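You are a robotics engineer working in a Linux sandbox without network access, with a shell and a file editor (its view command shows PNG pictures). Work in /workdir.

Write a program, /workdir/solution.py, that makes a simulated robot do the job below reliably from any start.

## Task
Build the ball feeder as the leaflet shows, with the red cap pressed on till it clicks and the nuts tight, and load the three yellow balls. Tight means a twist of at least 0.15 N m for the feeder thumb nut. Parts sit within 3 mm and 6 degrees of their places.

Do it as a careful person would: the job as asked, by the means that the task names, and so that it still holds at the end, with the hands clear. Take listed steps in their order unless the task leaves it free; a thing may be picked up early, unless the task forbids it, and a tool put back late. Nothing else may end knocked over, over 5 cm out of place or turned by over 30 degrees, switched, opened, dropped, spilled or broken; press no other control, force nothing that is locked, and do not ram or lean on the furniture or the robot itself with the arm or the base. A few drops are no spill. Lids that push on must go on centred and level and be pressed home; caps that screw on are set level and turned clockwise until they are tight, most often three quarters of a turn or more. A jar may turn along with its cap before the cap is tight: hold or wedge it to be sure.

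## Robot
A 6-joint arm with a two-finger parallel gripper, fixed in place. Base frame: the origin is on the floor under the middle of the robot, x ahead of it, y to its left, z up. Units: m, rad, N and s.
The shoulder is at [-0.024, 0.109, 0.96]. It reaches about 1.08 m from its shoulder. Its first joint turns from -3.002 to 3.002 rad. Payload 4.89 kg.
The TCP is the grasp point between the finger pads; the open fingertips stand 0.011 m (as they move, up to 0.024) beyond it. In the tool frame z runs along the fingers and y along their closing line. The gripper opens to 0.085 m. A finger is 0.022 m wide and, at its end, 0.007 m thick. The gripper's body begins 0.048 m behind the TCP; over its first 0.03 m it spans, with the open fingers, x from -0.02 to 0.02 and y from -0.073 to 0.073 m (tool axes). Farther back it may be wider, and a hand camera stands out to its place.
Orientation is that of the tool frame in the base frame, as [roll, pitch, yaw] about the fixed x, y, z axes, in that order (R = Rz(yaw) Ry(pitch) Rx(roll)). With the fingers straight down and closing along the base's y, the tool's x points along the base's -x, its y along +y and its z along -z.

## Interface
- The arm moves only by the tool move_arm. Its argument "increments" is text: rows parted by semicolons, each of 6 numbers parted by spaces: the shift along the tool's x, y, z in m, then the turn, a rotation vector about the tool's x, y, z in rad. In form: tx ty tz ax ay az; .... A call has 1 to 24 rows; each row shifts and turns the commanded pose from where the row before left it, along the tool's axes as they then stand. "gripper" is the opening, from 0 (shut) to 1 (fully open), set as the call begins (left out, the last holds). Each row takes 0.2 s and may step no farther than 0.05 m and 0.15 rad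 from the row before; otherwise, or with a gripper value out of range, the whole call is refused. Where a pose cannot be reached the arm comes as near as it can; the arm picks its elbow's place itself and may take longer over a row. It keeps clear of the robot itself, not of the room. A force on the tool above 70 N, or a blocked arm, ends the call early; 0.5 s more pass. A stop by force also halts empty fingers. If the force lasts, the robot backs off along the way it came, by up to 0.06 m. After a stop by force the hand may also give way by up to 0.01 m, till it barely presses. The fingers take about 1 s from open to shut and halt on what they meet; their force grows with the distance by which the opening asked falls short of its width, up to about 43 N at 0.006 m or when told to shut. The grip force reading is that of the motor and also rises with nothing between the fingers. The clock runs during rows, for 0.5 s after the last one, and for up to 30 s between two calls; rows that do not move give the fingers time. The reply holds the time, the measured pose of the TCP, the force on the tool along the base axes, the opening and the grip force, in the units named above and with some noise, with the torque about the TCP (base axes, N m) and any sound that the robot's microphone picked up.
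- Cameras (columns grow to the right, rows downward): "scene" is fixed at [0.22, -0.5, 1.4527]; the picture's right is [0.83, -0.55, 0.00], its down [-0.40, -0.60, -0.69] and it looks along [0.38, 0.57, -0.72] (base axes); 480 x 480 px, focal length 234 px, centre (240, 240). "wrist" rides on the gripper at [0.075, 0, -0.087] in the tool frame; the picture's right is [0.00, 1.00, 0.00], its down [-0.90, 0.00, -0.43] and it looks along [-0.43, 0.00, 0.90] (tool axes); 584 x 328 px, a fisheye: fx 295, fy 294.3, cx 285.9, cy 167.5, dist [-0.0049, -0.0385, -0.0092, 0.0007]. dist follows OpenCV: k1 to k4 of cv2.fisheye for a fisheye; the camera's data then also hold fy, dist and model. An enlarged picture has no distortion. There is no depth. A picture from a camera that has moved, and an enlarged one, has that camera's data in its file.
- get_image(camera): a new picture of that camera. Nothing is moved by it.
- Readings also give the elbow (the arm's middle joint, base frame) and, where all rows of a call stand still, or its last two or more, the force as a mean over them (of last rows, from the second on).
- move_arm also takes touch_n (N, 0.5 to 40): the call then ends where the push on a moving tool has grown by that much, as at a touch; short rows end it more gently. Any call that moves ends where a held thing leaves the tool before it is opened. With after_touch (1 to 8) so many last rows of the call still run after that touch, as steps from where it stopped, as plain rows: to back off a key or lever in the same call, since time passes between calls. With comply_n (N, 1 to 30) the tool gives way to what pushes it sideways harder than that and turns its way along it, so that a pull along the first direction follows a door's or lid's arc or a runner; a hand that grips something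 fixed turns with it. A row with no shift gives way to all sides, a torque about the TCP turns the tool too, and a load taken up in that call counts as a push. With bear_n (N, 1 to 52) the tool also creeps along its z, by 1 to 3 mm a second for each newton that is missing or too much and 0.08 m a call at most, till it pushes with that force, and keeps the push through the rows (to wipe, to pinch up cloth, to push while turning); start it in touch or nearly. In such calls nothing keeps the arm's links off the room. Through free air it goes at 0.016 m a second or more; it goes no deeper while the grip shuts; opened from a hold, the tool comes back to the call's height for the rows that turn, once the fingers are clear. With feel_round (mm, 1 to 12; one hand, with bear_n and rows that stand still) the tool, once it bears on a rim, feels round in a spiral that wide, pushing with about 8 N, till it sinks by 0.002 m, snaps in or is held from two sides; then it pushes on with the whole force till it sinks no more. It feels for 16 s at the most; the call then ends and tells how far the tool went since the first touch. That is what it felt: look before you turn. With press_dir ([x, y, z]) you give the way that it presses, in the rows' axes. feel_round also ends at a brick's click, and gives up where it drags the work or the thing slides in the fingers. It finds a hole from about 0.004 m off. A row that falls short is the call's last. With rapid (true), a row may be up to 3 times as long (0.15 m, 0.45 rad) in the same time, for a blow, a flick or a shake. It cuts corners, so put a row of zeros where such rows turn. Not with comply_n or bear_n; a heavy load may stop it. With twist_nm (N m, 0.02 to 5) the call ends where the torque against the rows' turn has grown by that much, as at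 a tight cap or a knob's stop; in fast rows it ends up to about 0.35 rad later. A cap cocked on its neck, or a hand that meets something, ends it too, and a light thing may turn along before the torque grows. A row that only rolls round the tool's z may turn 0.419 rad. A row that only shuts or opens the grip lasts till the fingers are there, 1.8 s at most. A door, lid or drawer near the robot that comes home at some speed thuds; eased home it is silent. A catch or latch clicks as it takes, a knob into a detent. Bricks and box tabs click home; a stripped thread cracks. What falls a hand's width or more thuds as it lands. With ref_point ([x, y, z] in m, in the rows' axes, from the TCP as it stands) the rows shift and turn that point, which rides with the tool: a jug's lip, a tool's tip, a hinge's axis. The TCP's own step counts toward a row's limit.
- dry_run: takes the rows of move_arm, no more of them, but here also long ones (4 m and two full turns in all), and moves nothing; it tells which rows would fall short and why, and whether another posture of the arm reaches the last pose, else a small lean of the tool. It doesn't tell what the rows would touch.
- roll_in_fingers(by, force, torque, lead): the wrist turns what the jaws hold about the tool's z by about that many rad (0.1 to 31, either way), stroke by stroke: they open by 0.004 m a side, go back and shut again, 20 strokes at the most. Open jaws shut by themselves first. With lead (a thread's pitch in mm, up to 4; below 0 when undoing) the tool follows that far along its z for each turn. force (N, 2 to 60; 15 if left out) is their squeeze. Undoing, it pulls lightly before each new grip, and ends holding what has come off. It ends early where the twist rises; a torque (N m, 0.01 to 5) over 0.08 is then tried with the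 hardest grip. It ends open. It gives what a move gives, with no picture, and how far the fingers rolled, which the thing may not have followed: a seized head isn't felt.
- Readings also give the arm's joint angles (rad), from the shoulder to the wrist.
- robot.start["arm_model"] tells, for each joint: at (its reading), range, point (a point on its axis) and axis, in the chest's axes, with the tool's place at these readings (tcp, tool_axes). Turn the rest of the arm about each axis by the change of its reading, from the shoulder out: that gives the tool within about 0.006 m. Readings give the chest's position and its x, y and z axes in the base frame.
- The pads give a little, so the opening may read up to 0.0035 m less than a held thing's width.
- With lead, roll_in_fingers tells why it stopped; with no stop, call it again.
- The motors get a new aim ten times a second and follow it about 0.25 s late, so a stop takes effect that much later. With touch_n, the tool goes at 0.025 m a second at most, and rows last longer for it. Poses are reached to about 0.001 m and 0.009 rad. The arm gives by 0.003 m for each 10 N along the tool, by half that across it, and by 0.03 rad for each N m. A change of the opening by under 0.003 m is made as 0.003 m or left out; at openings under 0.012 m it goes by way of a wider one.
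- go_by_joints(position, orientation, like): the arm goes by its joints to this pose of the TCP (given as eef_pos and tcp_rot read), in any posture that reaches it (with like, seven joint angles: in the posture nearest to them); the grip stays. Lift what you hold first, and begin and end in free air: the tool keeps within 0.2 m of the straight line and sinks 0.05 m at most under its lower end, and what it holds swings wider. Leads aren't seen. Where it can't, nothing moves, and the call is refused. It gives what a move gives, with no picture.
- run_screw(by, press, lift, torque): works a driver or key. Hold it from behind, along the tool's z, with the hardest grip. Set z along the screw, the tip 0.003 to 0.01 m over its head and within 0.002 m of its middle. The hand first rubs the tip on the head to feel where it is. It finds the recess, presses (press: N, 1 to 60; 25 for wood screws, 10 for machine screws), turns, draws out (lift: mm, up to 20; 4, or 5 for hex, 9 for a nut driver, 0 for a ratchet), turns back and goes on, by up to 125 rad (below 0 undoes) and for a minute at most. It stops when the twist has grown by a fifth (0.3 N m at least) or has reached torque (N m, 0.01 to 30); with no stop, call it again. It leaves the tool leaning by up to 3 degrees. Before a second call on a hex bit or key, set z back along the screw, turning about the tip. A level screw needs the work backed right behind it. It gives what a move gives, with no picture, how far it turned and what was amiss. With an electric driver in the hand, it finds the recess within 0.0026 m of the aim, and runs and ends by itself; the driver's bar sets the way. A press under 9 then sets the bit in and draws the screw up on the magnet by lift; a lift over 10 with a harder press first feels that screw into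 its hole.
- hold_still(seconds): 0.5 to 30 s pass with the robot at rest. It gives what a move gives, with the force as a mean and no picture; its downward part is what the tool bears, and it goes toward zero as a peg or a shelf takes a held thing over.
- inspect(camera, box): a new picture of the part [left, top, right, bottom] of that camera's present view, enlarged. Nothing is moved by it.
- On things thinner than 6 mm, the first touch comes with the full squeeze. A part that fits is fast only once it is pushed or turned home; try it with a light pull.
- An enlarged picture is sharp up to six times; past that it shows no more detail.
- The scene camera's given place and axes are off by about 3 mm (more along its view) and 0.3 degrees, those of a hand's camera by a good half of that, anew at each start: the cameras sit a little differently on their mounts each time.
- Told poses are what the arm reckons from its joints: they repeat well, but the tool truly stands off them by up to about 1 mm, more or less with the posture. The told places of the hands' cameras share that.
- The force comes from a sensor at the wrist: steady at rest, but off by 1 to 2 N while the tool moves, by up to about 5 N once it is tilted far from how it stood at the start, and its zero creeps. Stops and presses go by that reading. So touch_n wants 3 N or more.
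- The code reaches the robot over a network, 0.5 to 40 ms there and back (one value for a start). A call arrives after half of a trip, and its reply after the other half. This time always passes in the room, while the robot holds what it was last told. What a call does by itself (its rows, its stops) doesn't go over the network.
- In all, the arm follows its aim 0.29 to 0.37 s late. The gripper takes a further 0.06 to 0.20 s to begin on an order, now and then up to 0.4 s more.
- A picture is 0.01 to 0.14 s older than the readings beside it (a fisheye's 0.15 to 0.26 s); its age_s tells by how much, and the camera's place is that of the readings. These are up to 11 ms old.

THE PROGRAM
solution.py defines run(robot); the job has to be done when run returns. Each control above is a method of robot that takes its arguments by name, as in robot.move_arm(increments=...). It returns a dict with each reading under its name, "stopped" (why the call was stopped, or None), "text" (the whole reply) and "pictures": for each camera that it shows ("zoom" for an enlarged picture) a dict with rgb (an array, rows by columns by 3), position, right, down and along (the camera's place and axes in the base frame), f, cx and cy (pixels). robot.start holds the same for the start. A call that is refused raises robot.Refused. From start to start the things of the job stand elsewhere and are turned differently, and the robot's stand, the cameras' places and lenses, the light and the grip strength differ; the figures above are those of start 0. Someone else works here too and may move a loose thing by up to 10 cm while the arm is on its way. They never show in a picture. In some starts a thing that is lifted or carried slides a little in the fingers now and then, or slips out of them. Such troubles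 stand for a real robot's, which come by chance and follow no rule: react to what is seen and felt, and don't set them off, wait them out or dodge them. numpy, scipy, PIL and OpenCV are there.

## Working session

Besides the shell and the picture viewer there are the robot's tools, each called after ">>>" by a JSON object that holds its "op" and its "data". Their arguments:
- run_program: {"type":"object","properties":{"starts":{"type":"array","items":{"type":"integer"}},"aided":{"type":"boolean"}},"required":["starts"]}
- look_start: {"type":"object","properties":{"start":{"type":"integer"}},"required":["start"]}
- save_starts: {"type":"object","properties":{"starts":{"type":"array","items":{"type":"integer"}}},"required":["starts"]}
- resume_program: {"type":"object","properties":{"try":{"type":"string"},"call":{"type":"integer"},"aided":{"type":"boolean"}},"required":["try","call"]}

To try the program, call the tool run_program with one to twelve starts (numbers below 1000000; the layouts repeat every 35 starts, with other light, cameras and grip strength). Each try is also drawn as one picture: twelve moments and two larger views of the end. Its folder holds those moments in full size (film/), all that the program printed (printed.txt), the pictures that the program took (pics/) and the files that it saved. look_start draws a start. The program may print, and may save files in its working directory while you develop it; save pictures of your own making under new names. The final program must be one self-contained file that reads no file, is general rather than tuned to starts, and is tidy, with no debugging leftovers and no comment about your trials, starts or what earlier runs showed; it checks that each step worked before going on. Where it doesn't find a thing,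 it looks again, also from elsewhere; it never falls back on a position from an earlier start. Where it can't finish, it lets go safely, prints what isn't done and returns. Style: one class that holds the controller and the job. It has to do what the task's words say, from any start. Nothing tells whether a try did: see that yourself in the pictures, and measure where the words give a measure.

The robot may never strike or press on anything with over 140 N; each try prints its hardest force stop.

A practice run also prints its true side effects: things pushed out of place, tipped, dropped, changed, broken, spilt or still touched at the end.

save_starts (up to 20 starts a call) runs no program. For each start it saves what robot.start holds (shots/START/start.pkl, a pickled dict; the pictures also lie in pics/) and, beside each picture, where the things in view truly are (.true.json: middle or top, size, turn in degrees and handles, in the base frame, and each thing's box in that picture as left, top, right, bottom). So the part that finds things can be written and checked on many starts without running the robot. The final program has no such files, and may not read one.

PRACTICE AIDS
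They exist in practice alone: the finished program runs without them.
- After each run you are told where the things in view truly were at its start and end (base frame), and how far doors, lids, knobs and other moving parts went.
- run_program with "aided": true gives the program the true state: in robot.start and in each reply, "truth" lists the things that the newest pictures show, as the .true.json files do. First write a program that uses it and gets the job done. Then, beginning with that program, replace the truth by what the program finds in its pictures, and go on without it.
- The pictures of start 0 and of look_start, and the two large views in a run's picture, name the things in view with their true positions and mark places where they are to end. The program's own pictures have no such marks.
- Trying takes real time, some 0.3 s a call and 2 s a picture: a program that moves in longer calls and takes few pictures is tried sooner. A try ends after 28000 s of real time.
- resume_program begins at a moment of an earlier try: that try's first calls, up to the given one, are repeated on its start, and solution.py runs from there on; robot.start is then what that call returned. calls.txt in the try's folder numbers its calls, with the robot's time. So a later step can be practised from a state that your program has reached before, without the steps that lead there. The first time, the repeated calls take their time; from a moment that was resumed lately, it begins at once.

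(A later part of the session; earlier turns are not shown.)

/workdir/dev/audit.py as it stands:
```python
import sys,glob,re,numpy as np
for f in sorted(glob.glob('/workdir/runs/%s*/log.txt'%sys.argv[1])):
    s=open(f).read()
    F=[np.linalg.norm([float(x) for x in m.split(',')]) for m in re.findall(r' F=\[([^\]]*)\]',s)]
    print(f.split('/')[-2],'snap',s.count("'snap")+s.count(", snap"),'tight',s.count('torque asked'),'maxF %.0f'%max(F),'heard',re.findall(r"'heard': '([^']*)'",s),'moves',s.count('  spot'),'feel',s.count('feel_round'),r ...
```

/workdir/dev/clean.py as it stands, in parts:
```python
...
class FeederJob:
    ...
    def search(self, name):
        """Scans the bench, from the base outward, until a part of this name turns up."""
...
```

```bash
cd /workdir && python3 dev/audit.py 032 | cut -c1-330; for r in 160 166; do n=$(grep -n "did not close on the ball" runs/032_start$r/log.txt | head -1 | cut -d: -f1); sed -n $((n-14)),$((n+22))p runs/032_start$r/log.txt | sed -E 's/ M=\[[^]]*\]//' | cut -c1-210; echo; done; n=$(grep -n "has turned" runs/032_start166/log.txt | head -1 | cut -d: -f1); sed -n $((n-10)),$((n+12))p runs/032_start166/log.txt | sed -E 's/ M=\[[^]]*\]//' | cut -c1-210
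```

```text
032_start155 snap 1 tight 3 maxF 19 heard ['snap', 'thud', 'thud'] moves 0 feel 1 ['END calls 579 wall 2614'] []
032_start160 snap 1 tight 3 maxF 15 heard ['snap', 'thud', 'thud'] moves 0 feel 4 ['END calls 607 wall 2722'] ['MISHAP the fingers did not close on the ball']
032_start161 snap 1 tight 3 maxF 17 heard ['snap', 'thud', 'thud'] moves 0 feel 4 ['END calls 579 wall 2591'] []
032_start163 snap 1 tight 3 maxF 15 heard ['snap', 'thud'] moves 0 feel 1 ['END calls 576 wall 2512'] []
032_start165 snap 1 tight 3 maxF 13 heard ['snap', 'thud'] moves 0 feel 2 ['END calls 585 wall 2499'] []
032_start166 snap 1 tight 3 maxF 14 heard ['snap', 'thud', 'thud'] moves 1 feel 4 ['END calls 680 wall 3158'] ['MISHAP the lower deck has turned in the fingers', 'MISHAP the fingers did not close on the ball']
032_start167 snap 1 tight 3 maxF 19 heard ['snap', 'thud'] moves 3 feel 6 ['END calls 715 wall 2965'] []
032_start168 snap 1 tight 3 maxF 19 heard ['snap', 'thud', 'thud'] moves 2 feel 5 ['END calls 672 wall 2877'] []
   #517 t1383 move {'gripper': 1.0} n=9 p=[ 812.1 -148.8  923.3] F=[0.8, 1.1, 0.1] w=85.0 g=0  
  tri ball True view 518 mid [ 793.86 -232.62  768.48] foot 8.2 tilt 0.0 like 2.86 views 516 518 0.2s
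  takes ball {} 379 2.5s
  plan ball 0.4s cost 0.66 width 40 play 10 firm 1.00 low 23.0 take [  0.  -0. -30.] put [ -0.    -0.1  -76.52] to tilt 0
   #519 t1387 move  n=1 p=[ 811.8 -148.8  934.1] F=[0.3, 1.2, -1.1] w=85.0 g=0  
   #520 t1390 move {'gripper': 0.59} n=9 p=[ 791.7 -232.3  876.1] F=[0.0, 0.5, -0.8] w=50.0 g=0  
   #521 t1393 move {'touch_n': 5} n=13 p=[ 791.7 -232.6  826.6] F=[0.6, 0.4, -0.9] w=50.0 g=0  
  fit confirm ball view 522 share 1.00 like 2.87 moved [-0.32  0.35 -0.  ] [-0.  0. -0.] 
   #523 t1394 move  n=1 p=[ 793.4 -231.5  826.8] F=[-0.5, 0.4, -0.9] w=50.0 g=0  
  align 1 calls, miss [ 0.16 -0.75 -0.93] [ 1.38 -0.8   1.99]
   #524 t1397 move {'touch_n': 4} n=12 p=[ 793.7 -231.5  786.9] F=[0.6, 0.4, -0.8] w=50.0 g=0  
   #525 t1398 move {'gripper': 0.44} n=2 p=[ 793.7 -231.5  786.9] F=[0.4, 0.4, -1.0] w=44.6 g=1 stopped in row 2: the held thing left the tool; the commanded pose is now the measured one 
   #526 t1400 move {'gripper': 0.59} n=2 p=[ 793.7 -231.6  787. ] F=[0.5, 0.3, -0.8] w=49.7 g=0  
   #527 t1401 move  n=4 p=[ 793.1 -231.3  826.8] F=[0.0, 0.6, -1.7] w=49.7 g=0  
MISHAP the fingers did not close on the ball
   #528 t1404 move  n=9 p=[ 793.3 -231.3  922.2] F=[-0.4, 0.9, -1.8] w=49.7 g=0  
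STEP 17 ball after call 528 wall 2525
   #529 t1405 move  n=2 p=[ 793.4 -231.2  951.1] F=[-0.3, 0.7, -1.0] w=49.7 g=0  
   #530 t1407 move {'gripper': 1.0} n=8 p=[ 783.4 -225.8 1064. ] F=[0.1, 0.7, -1.1] w=85.3 g=0  
  scan 531 0.3s ball 3.76, ball 3.66, ball ring 3.50
   #532 t1410 move {'gripper': 1.0} n=9 p=[ 850.6 -167.5  923.5] F=[0.3, 1.3, -0.5] w=85.3 g=0  
  tri ball True view 533 mid [ 793.75 -232.36  768.48] foot 8.2 tilt 0.0 like 2.82 views 531 533 0.3s
  takes ball {} 339 2.5s
  plan ball 0.3s cost 0.88 width 40 play 10 firm 1.00 low 23.0 take [   0.   -0. -105.] put [ -0.    -0.1  -76.52] to tilt 0
   #534 t1414 move  n=1 p=[ 850.7 -167.5  934.8] F=[0.5, 1.1, -1.0] w=85.3 g=0  
   #535 t1417 move {'gripper': 0.59} n=14 p=[ 794.  -231.8  876.8] F=[-0.1, 0.1, -0.6] w=50.4 g=0  
   #536 t1421 move {'touch_n': 5} n=13 p=[ 794.  -231.3  827.2] F=[0.0, 0.4, -0.8] w=50.4 g=0  
  fit confirm ball view 537 share 1.00 like 2.88 moved [ 0.03 -0.06  0.  ] [ 0. -0.  0.] 
   #538 t1422 move  n=1 p=[ 793.7 -232.8  826.4] F=[0.3, 0.1, -0.7] w=50.4 g=0  
  align 1 calls, miss [ 0.18  0.42 -0.53] [ 1.96 -4.25  3.  ]
   #539 t1424 move {'touch_n': 4} n=12 p=[ 793.6 -232.9  786.9] F=[-0.3, 0.4, -0.9] w=50.4 g=0  
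   #540 t1426 move {'gripper': 0.44} n=2 p=[ 793.6 -232.9  786.9] F=[-0.1, 0.4, -1.0] w=38.2 g=2  
   #541 t1427 move  n=5 p=[ 793.6 -232.6  811.3] F=[0.5, 0.2, -1.3] w=38.2 g=2  
   #542 t1429 move  n=4 p=[ 793.9 -232.5  839.1] F=[0.2, 0.6, -1.2] w=38.2 g=1  
  inhand ball view 543 like 1.45 moved [0. 0. 0.] [0. 0. 0.] True 0.0s
   #544 t1434 move  n=20 p=[ 817.9  113.6 1015.3] F=[-0.3, 0.1, -0.4] w=38.2 g=1  
  inhand ball view 545 like 1.56 moved [0. 0. 0.] [0. 0. 0.] True 0.0s

   #641 t1652 move {'gripper': 1.0} n=9 p=[ 796.8 -310.6  925.6] F=[-0.5, 0.5, 1.2] w=84.7 g=0  
  tri ball True view 642 mid [ 845.34 -240.11  768.  ] foot 8.2 tilt 0.0 like 2.92 views 640 642 0.3s
  takes ball {} 340 3.1s
  plan ball 0.4s cost 0.80 width 40 play 10 firm 1.00 low 23.0 take [  0.  -0. -15.] put [ -0.08   0.11 -74.55] to tilt 0
   #643 t1656 move  n=1 p=[ 796.9 -310.4  936. ] F=[0.3, 0.5, 0.0] w=84.7 g=0  
   #644 t1659 move {'gripper': 0.59} n=9 p=[ 846.2 -240.5  877.2] F=[0.2, -0.1, 0.2] w=49.9 g=0  
   #645 t1662 move {'touch_n': 5} n=13 p=[ 846.1 -240.7  827.5] F=[-0.2, 0.2, 0.1] w=49.9 g=0  
  fit confirm ball view 646 share 1.00 like 2.91 moved [-0.14  0.07 -0.  ] [0. 0. 0.] 
   #647 t1663 move  n=1 p=[ 845.  -240.1  825.4] F=[0.0, 0.0, 0.3] w=49.9 g=0  
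  align 1 calls, miss [ 0.25  0.06 -0.01] [-0.12 -2.04 -3.19]
   #648 t1666 move {'touch_n': 4} n=12 p=[ 845.2 -240.3  785.9] F=[-0.2, -0.2, 0.5] w=49.9 g=0  
   #649 t1668 move {'gripper': 0.44} n=2 p=[ 845.2 -240.3  785.9] F=[-0.2, -0.2, 0.6] w=46.4 g=0  
   #650 t1669 move {'gripper': 0.59} n=2 p=[ 845.2 -240.3  785.9] F=[-0.2, 0.0, 0.7] w=50.4 g=0  
   #651 t1671 move  n=4 p=[ 845.1 -240.1  825.7] F=[0.1, -0.3, -0.4] w=50.4 g=0  
MISHAP the fingers did not close on the ball
   #652 t1673 move  n=9 p=[ 845.2 -239.9  921.8] F=[0.5, -0.1, 0.0] w=50.4 g=0  
STEP 19 ball after call 652 wall 3091
   #653 t1674 move  n=2 p=[ 845.2 -240.   950. ] F=[-0.1, -0.2, -0.4] w=50.4 g=0  
   #654 t1676 move {'gripper': 1.0} n=8 p=[ 833.6 -235.4 1063.4] F=[0.2, -0.3, 0.0] w=85.1 g=0  
  scan 655 0.3s ball 3.80, ball ring 3.37
   #656 t1679 move {'gripper': 1.0} n=9 p=[ 839.  -325.9  924.8] F=[-0.8, 1.1, 0.6] w=85.1 g=0  
  tri ball True view 657 mid [ 844.88 -241.31  768.  ] foot 8.2 tilt 0.0 like 2.93 views 655 657 0.3s
  takes ball {} 304 2.9s
  plan ball 0.4s cost 0.89 width 40 play 10 firm 1.00 low 23.0 take [  0.  -0. -75.] put [ -0.08   0.11 -74.55] to tilt 0
   #658 t1684 move  n=1 p=[ 838.8 -325.9  934.3] F=[-0.2, 0.6, 0.6] w=85.1 g=0  
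   #659 t1687 move {'gripper': 0.59} n=13 p=[ 844.2 -241.4  875.6] F=[0.2, -0.4, 0.2] w=50.4 g=0  
   #660 t1690 move {'touch_n': 5} n=13 p=[ 844.7 -241.6  826.5] F=[0.1, -0.1, 0.3] w=50.4 g=0  
  fit confirm ball view 661 share 1.00 like 2.90 moved [ 0.17  0.52 -0.  ] [ 0.  0. -0.] 
   #662 t1691 move  n=1 p=[ 844.7 -241.7  825.4] F=[0.3, -0.4, 0.0] w=50.4 g=0  
   #663 t1692 move  n=1 p=[ 845.3 -240.9  825.5] F=[0.0, -0.5, 0.0] w=50.4 g=0  
  align 2 calls, miss [-0.29  0.1  -0.11] [-0.41  1.54 -1.41]
   #664 t1695 move {'touch_n': 4} n=12 p=[ 845.4 -241.   786.2] F=[-0.2, 0.2, 0.1] w=50.4 g=0  
   #665 t1697 move {'gripper': 0.44} n=2 p=[ 845.4 -240.9  786.2] F=[-0.1, -0.3, 0.5] w=38.1 g=2  
   #666 t1698 move  n=5 p=[ 845.  -240.4  811. ] F=[0.0, -0.2, -0.3] w=38.1 g=1  
   #667 t1700 move  n=4 p=[ 844.6 -240.5  838.3] F=[0.3, -1.1, -0.5] w=38.1 g=2  
  inhand ball view 668 like 1.22 moved [0. 0. 0.] [-0.  0.  0.] True 0.1s
   #669 t1705 move  n=23 p=[ 805.4  190.5 1012.8] F=[0.1, -0.3, -0.2] w=38.1 g=2  

  align 1 calls, miss [ 0.43  0.44 -0.25] [ 1.44 -0.73  0.05]
   #184 t360 move {'touch_n': 4} n=9 p=[660.2 357.9 780.1] F=[0.1, -0.6, 0.7] w=33.7 g=0  
   #185 t362 move {'gripper': 0.0} n=2 p=[660.3 357.8 780.1] F=[0.5, 0.0, 0.2] w=23.1 g=25  
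   #186 t364 move  n=5 p=[660.5 358.  804.6] F=[0.2, -0.1, -1.1] w=23.1 g=25  
   #187 t365 move  n=4 p=[660.5 358.1 832.7] F=[0.0, 0.3, -1.4] w=23.1 g=25  
  inhand lower deck view 188 like 2.34 moved [-0.2  -1.13  0.3 ] [-0.   -0.02  0.02] True 0.1s
   #189 t366 move  n=2 p=[660.3 358.1 863.4] F=[0.2, 0.2, -0.7] w=23.1 g=25  
   #190 t372 move  n=24 p=[806.1 148.6 936.7] F=[0.0, 0.3, -0.9] w=22.0 g=25  
   #191 t373 move  n=3 p=[806.  148.6 921.9] F=[-0.4, -0.3, -0.4] w=22.0 g=25  
  inhand lower deck view 192 like 1.22 moved [0. 0. 0.] [ 0. -0. -0.] False 1.0s
MISHAP the lower deck has turned in the fingers
   #193 t375 move  n=3 p=[806.  148.6 921.9] F=[-0.2, -0.2, -0.7] w=22.0 g=25  
   #194 t376 move  n=1 p=[806.1 148.6 936.8] F=[0.4, 0.1, -1.0] w=22.0 g=25  
   #195 t382 move  n=24 p=[660.8 359.3 862.8] F=[-0.4, -0.3, -0.6] w=22.0 g=24  
   #196 t383 move  n=3 p=[660.8 359.5 831. ] F=[0.4, 0.1, -0.6] w=22.0 g=24  
  inhand lower deck view 197 like 1.93 moved [ 0.26 -0.13  0.33] [-0.21  1.82  5.96] True 1.0s
   #198 t386 move {'touch_n': 4} n=4 p=[660.4 359.2 811.9] F=[0.1, -0.1, -0.1] w=22.0 g=25  
   #199 t386 move  n=1 p=[660.2 359.  810.2] F=[0.1, -0.3, -0.4] w=22.0 g=24  
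  align 1 calls, miss [0.06 0.18 0.52] [-2.48 -0.45  1.44]
   #200 t391 move {'touch_n': 4} n=20 p=[660.5 359.  780.4] F=[0.1, -0.1, 0.0] w=22.0 g=25 stopped in row 20: the force on the tool 
   #201 t392 hold {'seconds': 1.0} n=1 p=[660.5 359.1 780.4] F=[0.3, 0.0, 0.2] w=22.0 g=24  
  lower left -0.3
   #202 t394 move {'gripper': 0.4} n=2 p=[660.5 359.1 780.5] F=[-0.1, -0.4, 0.3] w=33.7 g=0  
```

View /workdir/runs/032_start166/film.png

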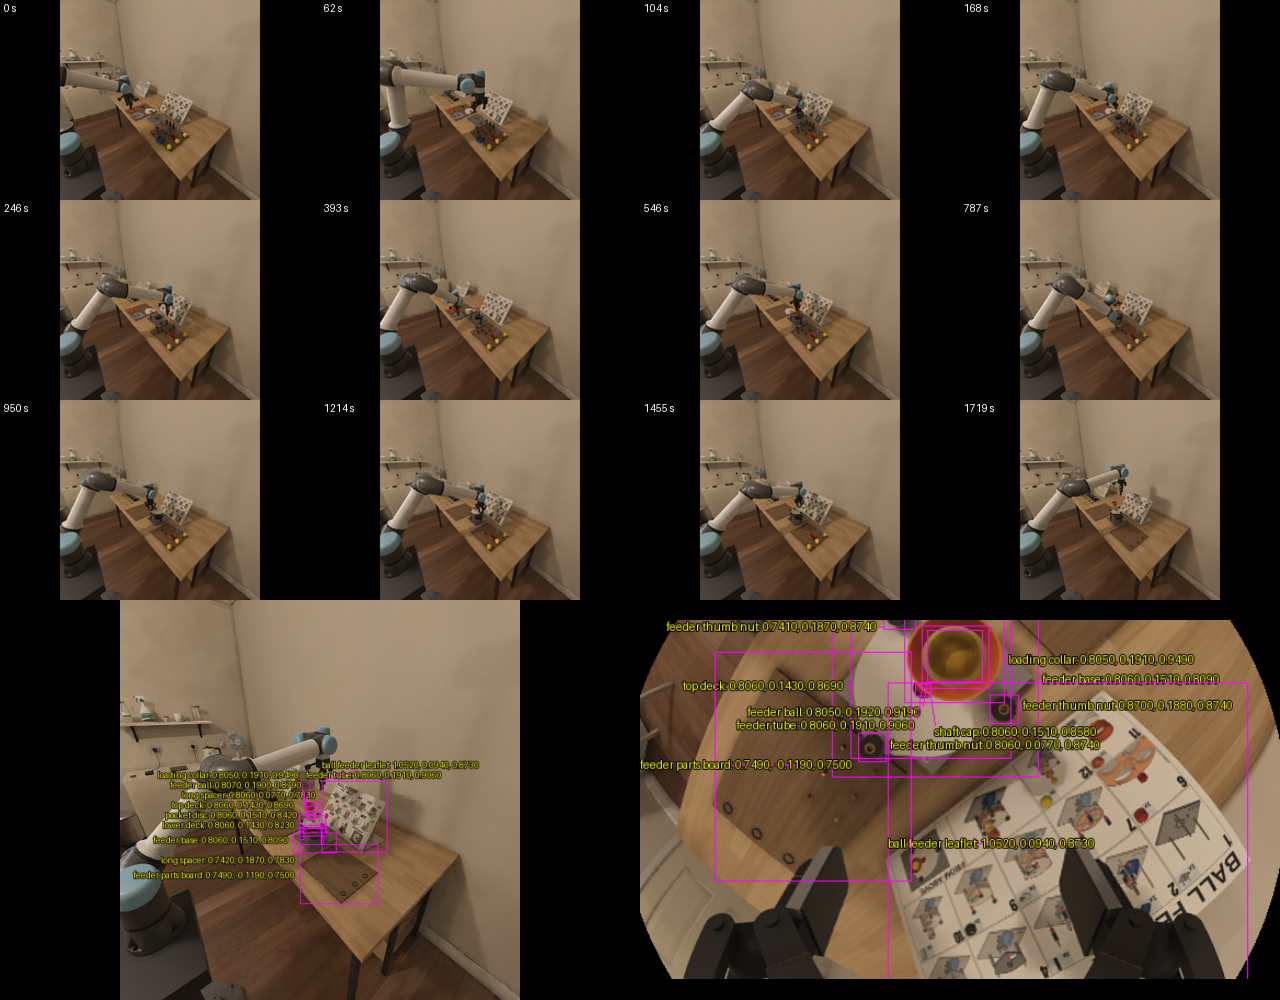

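```bash
cd /workdir && python3 - <<'E'
import re,glob,numpy as np
bad=[];n=0;balls=[]
for f in sorted(glob.glob('runs/02[2-9]_*/log.txt')+glob.glob('runs/03*/log.txt')):
    L=[l for l in open(f) if l.startswith('   #')]
    for i,l in enumerate(L[:-2]):
        m=re.search(r"move \{'gripper': ([\d.]+)\} n=2 p=\[([^\]]*)\].* w=([\d.]+) g=(\d+)(.*)",l)
        if not m: continue
        p0=re.search(r"p=\[([^\]]*)\].* w=([\d.]+) g=(\d+)",L[i-1]); nx=re.search(r" w=([\d.]+) g=(\d+)(.*)",L[i+1])
        g=float(m[1])*85;w=float(m[3]);n+=1
        if m[1]=='0.44' and 49<float(p0[2])<51: balls.append((w,int(m[4]),float(nx[1]),int(nx[2]),'left' in m[5],'left' in nx[3],f.split('/')[1]))
        elif g>float(p0[2]) and w<g-2 or g==0 and abs(w-float(nx[1]))>1.5 and 'left' not in nx[3] and 'gripper' not in L[i+1]: bad.append((f.split('/')[1],l[:14],g,p0[2],w,nx[1],m[5][:40]))
print(n,len(bad)); [print(b) for b in bad]
print(len(balls)); [print(b) for b in balls if b[4] or b[5] or abs(b[0]-b[2])>0.3 or b[1]>4 or b[3]<1]
print(np.percentile([b[2] for b in balls],[0,5,25,50,75,95,100]))
E
n=$(grep -n "ball slipped" runs/023_start82/log.txt | head -1 | cut -d: -f1); sed -n $((n-5)),$((n+12))p runs/023_start82/log.txt | sed -E 's/ M=\[[^]]*\]//' | cut -c1-190
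```

```text
2798 0
169
(37.9, 2, 38.4, 2, False, False, '022_start51')
(38.4, 0, 38.4, 1, True, False, '022_start51')
(41.2, 1, 38.4, 1, True, False, '022_start54')
(38.4, 2, 38.4, 1, True, False, '023_start49')
(36.0, 19, 38.3, 2, False, True, '023_start82')
(38.0, 2, 38.0, 2, True, False, '023_start86')
(38.1, 3, 37.6, 2, False, False, '024_start20')
(38.7, 3, 38.5, 1, True, False, '024_start20')
(38.8, 3, 38.1, 1, True, False, '024_start30')
(39.4, 4, 37.8, 1, True, False, '026_start21')
(38.2, 1, 38.2, 1, True, False, '026_start21')
(37.6, 1, 37.6, 0, False, False, '026_start23')
(34.7, 0, 49.7, 0, True, False, '026_start23')
(38.5, 2, 38.5, 1, True, False, '026_start25')
(38.9, 3, 38.4, 1, True, False, '026_start32')
(38.9, 3, 38.4, 2, True, False, '026_start32')
(41.8, 1, 38.4, 1, True, False, '028_start43')
(37.2, 2, 37.6, 2, False, False, '028_start57')
(38.7, 2, 38.5, 1, True, False, '028_start59')
(38.7, 2, 38.4, 1, True, False, '030_start119')
(38.0, 2, 38.4, 2, False, False, '030_start45')
(38.8, 1, 37.2, 0, True, False, '030_start45')
(39.2, 1, 38.4, 1, True, False, '030_start45')
(38.9, 3, 38.4, 2, True, False, '031_start140')
(38.4, 1, 38.4, 1, True, False, '031_start140')
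(38.9, 1, 37.2, 0, True, False, '031_start149')
(38.9, 0, 38.3, 1, True, False, '031_start156')
(44.6, 1, 49.7, 0, True, False, '032_start160')
(38.7, 2, 38.5, 1, True, False, '032_start163')
(46.4, 0, 50.4, 0, False, False, '032_start166')
[36.9 37.4 37.9 38.1 38.4 38.5 50.4]
  align 2 calls, miss [ 0.16  0.49 -0.23] [ 2.54 -0.28 -7.23]
   #598 t1645 move {'touch_n': 4} n=12 p=[ 782.5 -271.7  786.4] F=[-0.5, 0.5, 0.1] w=50.0 g=0  
   #599 t1648 move {'gripper': 0.44} n=2 p=[ 782.6 -272.   786.2] F=[-0.6, 0.4, -0.4] w=36.0 g=19  
   #600 t1649 move  n=5 p=[ 782.5 -272.   790.1] F=[-0.5, 0.2, -1.2] w=38.3 g=2 stopped in row 1: the held thing left the tool; the commanded pose is now the measured one 
   #601 t1651 hold {'seconds': 1.0} n=1 p=[ 782.5 -272.   790. ] F=[-0.6, 0.4, -1.0] w=38.3 g=2  
MISHAP the ball slipped out of the fingers
   #602 t1654 move  n=11 p=[ 782.4 -271.5  922.5] F=[-0.4, 0.3, -1.1] w=38.3 g=1  
STEP 19 ball after call 602 wall 3921
   #603 t1655 move  n=2 p=[ 782.6 -271.6  950.4] F=[-0.2, 0.3, -1.1] w=38.3 g=1  
   #604 t1658 move {'gripper': 1.0} n=8 p=[ 774.6 -278.8 1062.6] F=[-0.5, 1.0, -0.8] w=85.1 g=0  {'heard': 'thud'}
  scan 605 0.2s ball 3.81, ball ring 3.40, ball ring 3.35
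   #606 t1661 move {'gripper': 1.0} n=9 p=[ 733.5 -197.6  923.8] F=[-0.8, 1.6, 1.3] w=85.1 g=0  
  tri ball True view 607 mid [ 781.78 -270.52  767.68] foot 8.2 tilt 0.0 like 2.90 views 605 607 0.1s
  takes ball {} 392 1.1s
  plan ball 0.1s cost 0.63 width 40 play 10 firm 1.00 low 23.0 take [ 0. -0. 45.] put [-0.06 -0.07  2.44] to tilt 0
   #608 t1664 move  n=1 p=[ 733.5 -197.8  933.1] F=[-0.4, 1.3, 0.3] w=85.1 g=0  
   #609 t1666 move {'gripper': 0.59} n=7 p=[ 781.1 -270.2  875.5] F=[-0.2, 1.2, -0.2] w=50.0 g=0  
   #610 t1670 move {'touch_n': 5} n=13 p=[ 781.  -270.1  825.7] F=[-0.2, 0.3, -0.1] w=50.0 g=0  
```

```bash
cd /workdir && wc -l src/*.py && cat src/b_arm.py
```

```text
  187 src/a_head.py
  259 src/b_arm.py
  428 src/c_vision.py
  303 src/d_world.py
  529 src/e_job.py
 1706 total

class FeederJob:
    """The arm's controller, the hand camera's vision and the steps of the leaflet."""

    def __init__(self, robot):
        self.robot = robot
        self.parts = {name: self.model(name, *shape) for name, shape in SHAPES.items()}
        self.held = None                    # the part in the fingers, with its pose in the tool frame
        self.sounds = ''                    # all that the microphone has picked up
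        self.note(robot.start)
        self.order = self.tool              # the commanded pose, which the rows start from
        self.lens = robot.start['pictures']['wrist']
        self.eye = inverse(self.tool) @ self.camera_pose(self.lens)
        self.mount = np.eye(4)              # the camera's true place, relative to its told one
        axis, shoulder = np.array(robot.start['arm_model']['point'][:2]) + robot.start['chest position']
        self.shoulder = np.r_[axis[:2], shoulder[2]]
        self.bench = BENCH_HEIGHT
        self.wood = None
        self.built = []                     # the base and all that is seated on it
        self.loose = []                     # parts seen lying about
        self.clutter = np.zeros((0, 3))     # whatever else stands on the bench: x, y, height
        self.boards = []                    # strips along the boards' edges: a corner and two sides
        self.bumps = np.zeros((0, 3))       # points where the fingers met something unseen
        self.visited = []                   # the places that parts were taken from
        self.strays = set()                 # the names of parts that may lie on the feeder itself
        self.base_lost = False
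        self.delivered = False              # whether the present step's part may be on its seat
        self.doubts = []                    # places where a part was spotted but not confirmed

    # ------------------------------------------------------------------ moving the arm

    def note(self, reply):
        """Takes over the readings of a reply; tells whether its call ran to the end."""
        self.reply = reply
        self.tool = shift(*reply['eef_pos'])
        self.tool[:3, :3] = Rotation.from_euler('xyz', reply['tcp_rot']).as_matrix()
        self.opening = reply['opening']
        self.sounds += str(reply.get('heard', ''))
        return not reply.get('stopped')

    def send(self, rows, **options):
        """Runs the rows; raises if the held part is lost, else tells whether they all ran."""
        for first in range(0, len(rows), 24):
            text = '; '.join(' '.join(f'{value:.6f}' for value in row) for row in rows[first:first + 24])
            finished = self.note(self.robot.move_arm(increments=text, **options))
            gone = 'left the tool' in (self.reply['stopped'] or '')
            if self.held and (not finished or self.opening < self.held.width - 0.0065):
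                self.note(self.robot.hold_still(seconds=1.0))
            if self.held and (self.opening < 0.003 or gone and self.held.part.name == 'ball'):
                self.lose()
            if 'leant on' in self.reply['text']:
                self.bumps = np.vstack([self.bumps, self.wrist(self.tool)[2][2] - 0.06 * UP])
                raise RuntimeError('the arm met something')
            if not finished:
                return False
        return True

    def lose(self):
        """Notes that the held part has fallen, and about where to look for it."""
        lost, self.held = self.held_thing(), None
        self.strays.add(lost.part.name)
        self.loose.append(Record(part=lost.part, score=2.4, view=None,
                                 pose=placed(lost.pose, np.r_[lost.pose[:2, 3], self.bench])))
        raise RuntimeError(f'the {lost.part.name} slipped out of the fingers')

    def wrist(self, pose):
        """For this pose of the tool: the first and last joint's angles and the wrist's three knuckles."""
        centre = pose[:3, 3] - 0.242 * pose[:3, 2]
        x, y, _ = centre - self.shoulder
        first = math.atan2(y, x) - math.asin(min(1.0, 0.1333 / math.hypot(x, y)))
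        side = np.array([-math.sin(first), math.cos(first), 0.0])
        axis = unit(np.cross(pose[:3, 2], side))
        last = math.atan2(-axis @ pose[:3, 1], axis @ pose[:3, 0]) - math.pi
        return first, math.remainder(last, math.tau), [centre, centre - 0.1 * axis, centre - 0.1 * axis - 0.1333 * side]

    def reachable(self, pose, reach=FULL_REACH):
        _, last, knuckles = self.wrist(pose)
        return abs(last) < 2.85 and 0.2 < norm(knuckles[2] - self.shoulder) < reach and pose[2, 2] < -0.5

    def in_reach(self, pose):
        """The pose, leant outward as far as the arm needs to reach it."""
        lean = turn(*0.004 * np.cross(unit((pose[:3, 3] - self.shoulder) * [1, 1, 0]), UP))
        while norm(self.wrist(pose)[2][2] - self.shoulder) > FULL_REACH and pose[2, 2] < -0.4:
            pose = placed(lean @ pose, pose[:3, 3])
        return pose

    def coordinates(self, pose):
        """A pose as position, lean from the vertical and heading, the heading within the wrist's range."""
        across = np.cross(-UP, pose[:3, 2])
        lean = unit(across) * math.acos(min(1.0, -pose[2, 2]))
        first = self.wrist(pose)[0]
        heading = first + math.remainder(turn_of(turn(*-lean) @ pose @ DOWN)[2] - first, math.tau)
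        return np.r_[pose[:3, 3], lean[:2], heading]

    @staticmethod
    def pose_at(coordinates):
        return shift(*coordinates[:3]) @ turn(*coordinates[3:5]) @ turn(z=coordinates[5]) @ DOWN

    def between(self, start, end, stride):
        """Evenly spaced poses after the start, up to the end."""
        start, end = self.coordinates(start), self.coordinates(end)
        change = end - start
        count = max(1, math.ceil(norm(change[:3]) / stride), math.ceil((norm(change[3:5]) + abs(change[5])) / 0.14))
        return [self.pose_at(c) for c in np.linspace(start, end, count + 1)[1:]]

    def move(self, *poses, stride=0.04, settle=0, **options):
        """Goes straight from pose to pose; tells whether it got there."""
        path = [self.order]
        for pose in poses:
            path += self.between(path[-1], self.in_reach(pose), stride)
        changes = [inverse(before) @ after for before, after in zip(path, path[1:])]
        finished = False
        try:
            finished = self.send([np.r_[c[:3, 3], turn_of(c)] for c in changes] + [np.zeros(6)] * settle, **options)
        finally:
            self.order = path[-1] if finished else self.nearest_on(path)
        return finished

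    def nearest_on(self, path):
        """Where along the path the tool has come to stand."""
        marks = np.array([self.coordinates(pose) for pose in path])
        marks = np.vstack([np.linspace(a, b, 200) for a, b in zip(marks, marks[1:])])
        nearest = marks[norm((marks - self.coordinates(self.tool)) * [1, 1, 1, 0.1, 0.1, 0.1], axis=1).argmin()]
        pose = self.pose_at(nearest)
        return pose if norm((pose - self.tool)[:3, 3]) < 0.003 else self.tool

    def align(self, goal, point, tolerance=0.45 * MM):
        """Trims the command until this point of the tool stands over where it does at the goal.

        The arm follows in steps of about a millimetre, so the best of a few tries is kept.
        """
        tries = []
        for _ in range(4):
            miss = apply(goal, point) - apply(self.tool, point)
            twist = turn_of(goal @ inverse(self.tool))
            twist *= norm(twist) > 0.0085
            miss *= [1, 1, abs(miss[2]) > MM]
            tries.append((norm(miss) + 0.1 * norm(twist), self.order))
            if tries[-1][0] < tolerance or len(tries) == 4:
                break
            self.move(placed(turn(*0.7 * twist) @ self.order, self.order[:3, 3] + miss * (0.9 if norm(miss) > MM else 0.5)))
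        error, order = min(tries, key=lambda one: one[0])
        if error < tries[-1][0] - 0.1 * MM:
            self.move(order)
        self.order = goal

    def set_jaws(self, width):
        self.send([np.zeros(6)] * 2, gripper=min(1.0, width / 0.085))

    @staticmethod
    def raised(pose, by):
        return shift(z=by) @ pose

    def travel(self, goal, jaws=None, wary=0.0):
        """Goes to the goal over everything in between, and by feel for the wary last stretch down.

        A part is carried no higher than need be.
        """
        width, points = max(self.opening, jaws or 0), self.obstacles()
        floor = self.headroom() if norm((goal - self.tool)[:2, 3]) > 0.06 else self.bench + 0.03
        path, heights = [self.order] + self.between(self.order, goal, 0.03), []
        for pose in path:
            if self.held:
                pose = self.raised(pose, min(self.order[2, 3], goal[2, 3]) - pose[2, 3])
            pose = self.raised(pose, max(0.0, floor - self.lowest(pose, width)))
            while self.gap(pose, width, points, self.held) < (0.022 if self.held else 0.01) and pose[2, 3] < self.bench + 0.4:
                pose = self.raised(pose, 0.015)
            heights.append(pose[2, 3])
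        heights = ndimage.maximum_filter1d(heights, 3)
        heights[[0, -1]] = np.maximum(heights[[0, -1]], [self.order[2, 3], goal[2, 3]])
        heights = np.minimum(np.maximum.accumulate(heights), np.maximum.accumulate(heights[::-1])[::-1])
        path = [self.raised(pose, height - pose[2, 3]) for pose, height in zip(path, heights)]
        options = {} if jaws is None else {'gripper': min(1.0, jaws / 0.085)}
        wary = min(wary, heights[-1] - goal[2, 3])
        arrived = heights[0] < self.order[2, 3] + MM or self.move(path[0], stride=0.025)
        arrived = arrived and self.move(*path[1:], self.raised(goal, wary), settle=0 if wary else 2, **options)
        if arrived and wary and not self.move(goal, stride=0.005, settle=2, touch_n=5):
            self.note_bump()
            arrived = False
        if not arrived:
            raise RuntimeError('the arm was stopped on its way')

    def headroom(self):
        """The height for an empty hand to travel at, or one that takes a load over any part whose place isn't known."""
        unknown = (collections.Counter(step.name for step in STEPS[len(self.built):])
                   - collections.Counter(t.part.name for t in self.loose if t.score > 2.75))
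        return self.bench + (0.03 + max([0.03] + [self.parts[name].height for name in unknown]) if self.held else 0.16)

    def rise(self):
        """Goes straight up to the height for travelling."""
        self.move(self.raised(self.order, max(0.0, self.headroom() - self.lowest(self.order, self.opening))),
                  stride=0.015, settle=2)

    def note_bump(self):
        """Notes that one of the fingertips has met something unseen."""
        y, z = self.opening / 2 + 0.004, self.fingertip(self.opening)
        self.bumps = np.vstack([self.bumps, apply(self.tool, np.array([(0, y, z), (0, -y, z)]))])

    # ------------------------------------------------------------------ room for the hand

    @staticmethod
    def fingertip(width):
        """How far the fingertips stand beyond the TCP at this opening."""
        return math.sqrt(0.0575 ** 2 - (width / 2 - 0.0055) ** 2) - 0.033

    def hand(self, width, play=0.0):
        """The half of the hand with y above zero, as boxes of low and high corner in the tool frame.

        With play, the fingers take up all the room from this width to that much more.
        """
        y, out, z = width / 2 / MM, (width + play) / 2 / MM, self.fingertip(width) / MM
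        return MM * np.array([
            [(-11, y, z - 18), (11, out + 8, z)], [(-11, y, z - 37), (11, out + 14, z - 18)],
            [(-15, y, -48), (15, out + 26, z - 37)], [(-20, 0, -98), (20, max(64, out + 31), -48)],
            [(-38, 0, -200), (38, 38, -98)], [(-53, 0, -130), (0, 30, -81)],
            [(68, 0, -115), (102, 14, -74)], [(0, 0, -135), (102, 20, -98)]])

    def lowest(self, pose, width):
        """The height of the lowest point of the hand and of what it holds."""
        boxes = self.hand(width)
        rise = pose[2, :3] * [1, -np.sign(pose[2, 1]), 1]
        height = pose[2, 3] + np.minimum(boxes[:, 0] * rise, boxes[:, 1] * rise).sum(1).min()
        if self.held:
            height = min(height, apply(pose @ self.held.pose, self.held.part.cloud)[:, 2].min())
        return height

    def gap(self, pose, width, points, load=None, play=0.0):
        """The least distance of the points from the hand, the wrist, the forearm and a load in the fingers."""
        knuckles = self.wrist(pose)[2]
        gap = min(knuckle[2] for knuckle in knuckles) - 0.06 - self.bench - BOARD
        reach = knuckles[2] - self.shoulder
        bend = math.sqrt(max(0.0, 0.408 ** 2 - reach @ reach / 4)) * unit(np.cross(reach, np.cross(UP, reach)))
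        arm = np.vstack([knuckles[:2], np.linspace(knuckles[2], self.shoulder + reach / 2 + bend, 7)])
        high = points[points[:, 2] > arm[:, 2].min() - 0.1]
        if len(high):
            gap = min(gap, (cdist(high, arm).min(0) - np.r_[0.06, 0.065, [0.075] * 7]).min())
        local = apply(inverse(pose), points)
        local = local[(abs(local[:, :2]) < 0.15).all(1)]
        near = local[local[:, 2] < 0.05]
        near[:, 1] = abs(near[:, 1])
        for low, high in self.hand(width, play):
            gap = min(gap, norm(np.maximum(0, np.maximum(low - near, near - high)), axis=1).min(initial=1))
        if load:
            inner = apply(inverse(load.pose), local)
            gap = min(gap, np.maximum(norm(inner[:, :2], axis=1) - load.part.radius,
                                      abs(inner[:, 2] - load.part.height / 2) - load.part.height / 2).min(initial=1))
        return gap

    def obstacles(self, without=None, near=None):
        """Points on all that is known to stand on the bench, or on what the arm could meet with its hand near there."""
        points = [apply(t.pose, t.part.cloud) for t in self.built + self.loose if t is not without]
        for level in (0.004, 0.013, 0.022, *np.arange(0.04, 0.25, 0.02)):
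            feet = self.clutter[self.clutter[:, 2] >= level]
            points.append(np.c_[feet[:, :2], np.full(len(feet), self.bench + level)])
        points = np.vstack(points + [self.bumps])
        if near is None:
            return points
        return points[(norm(points - near, axis=1) < 0.45) | (points[:, 2] > self.bench + 0.04)]
```

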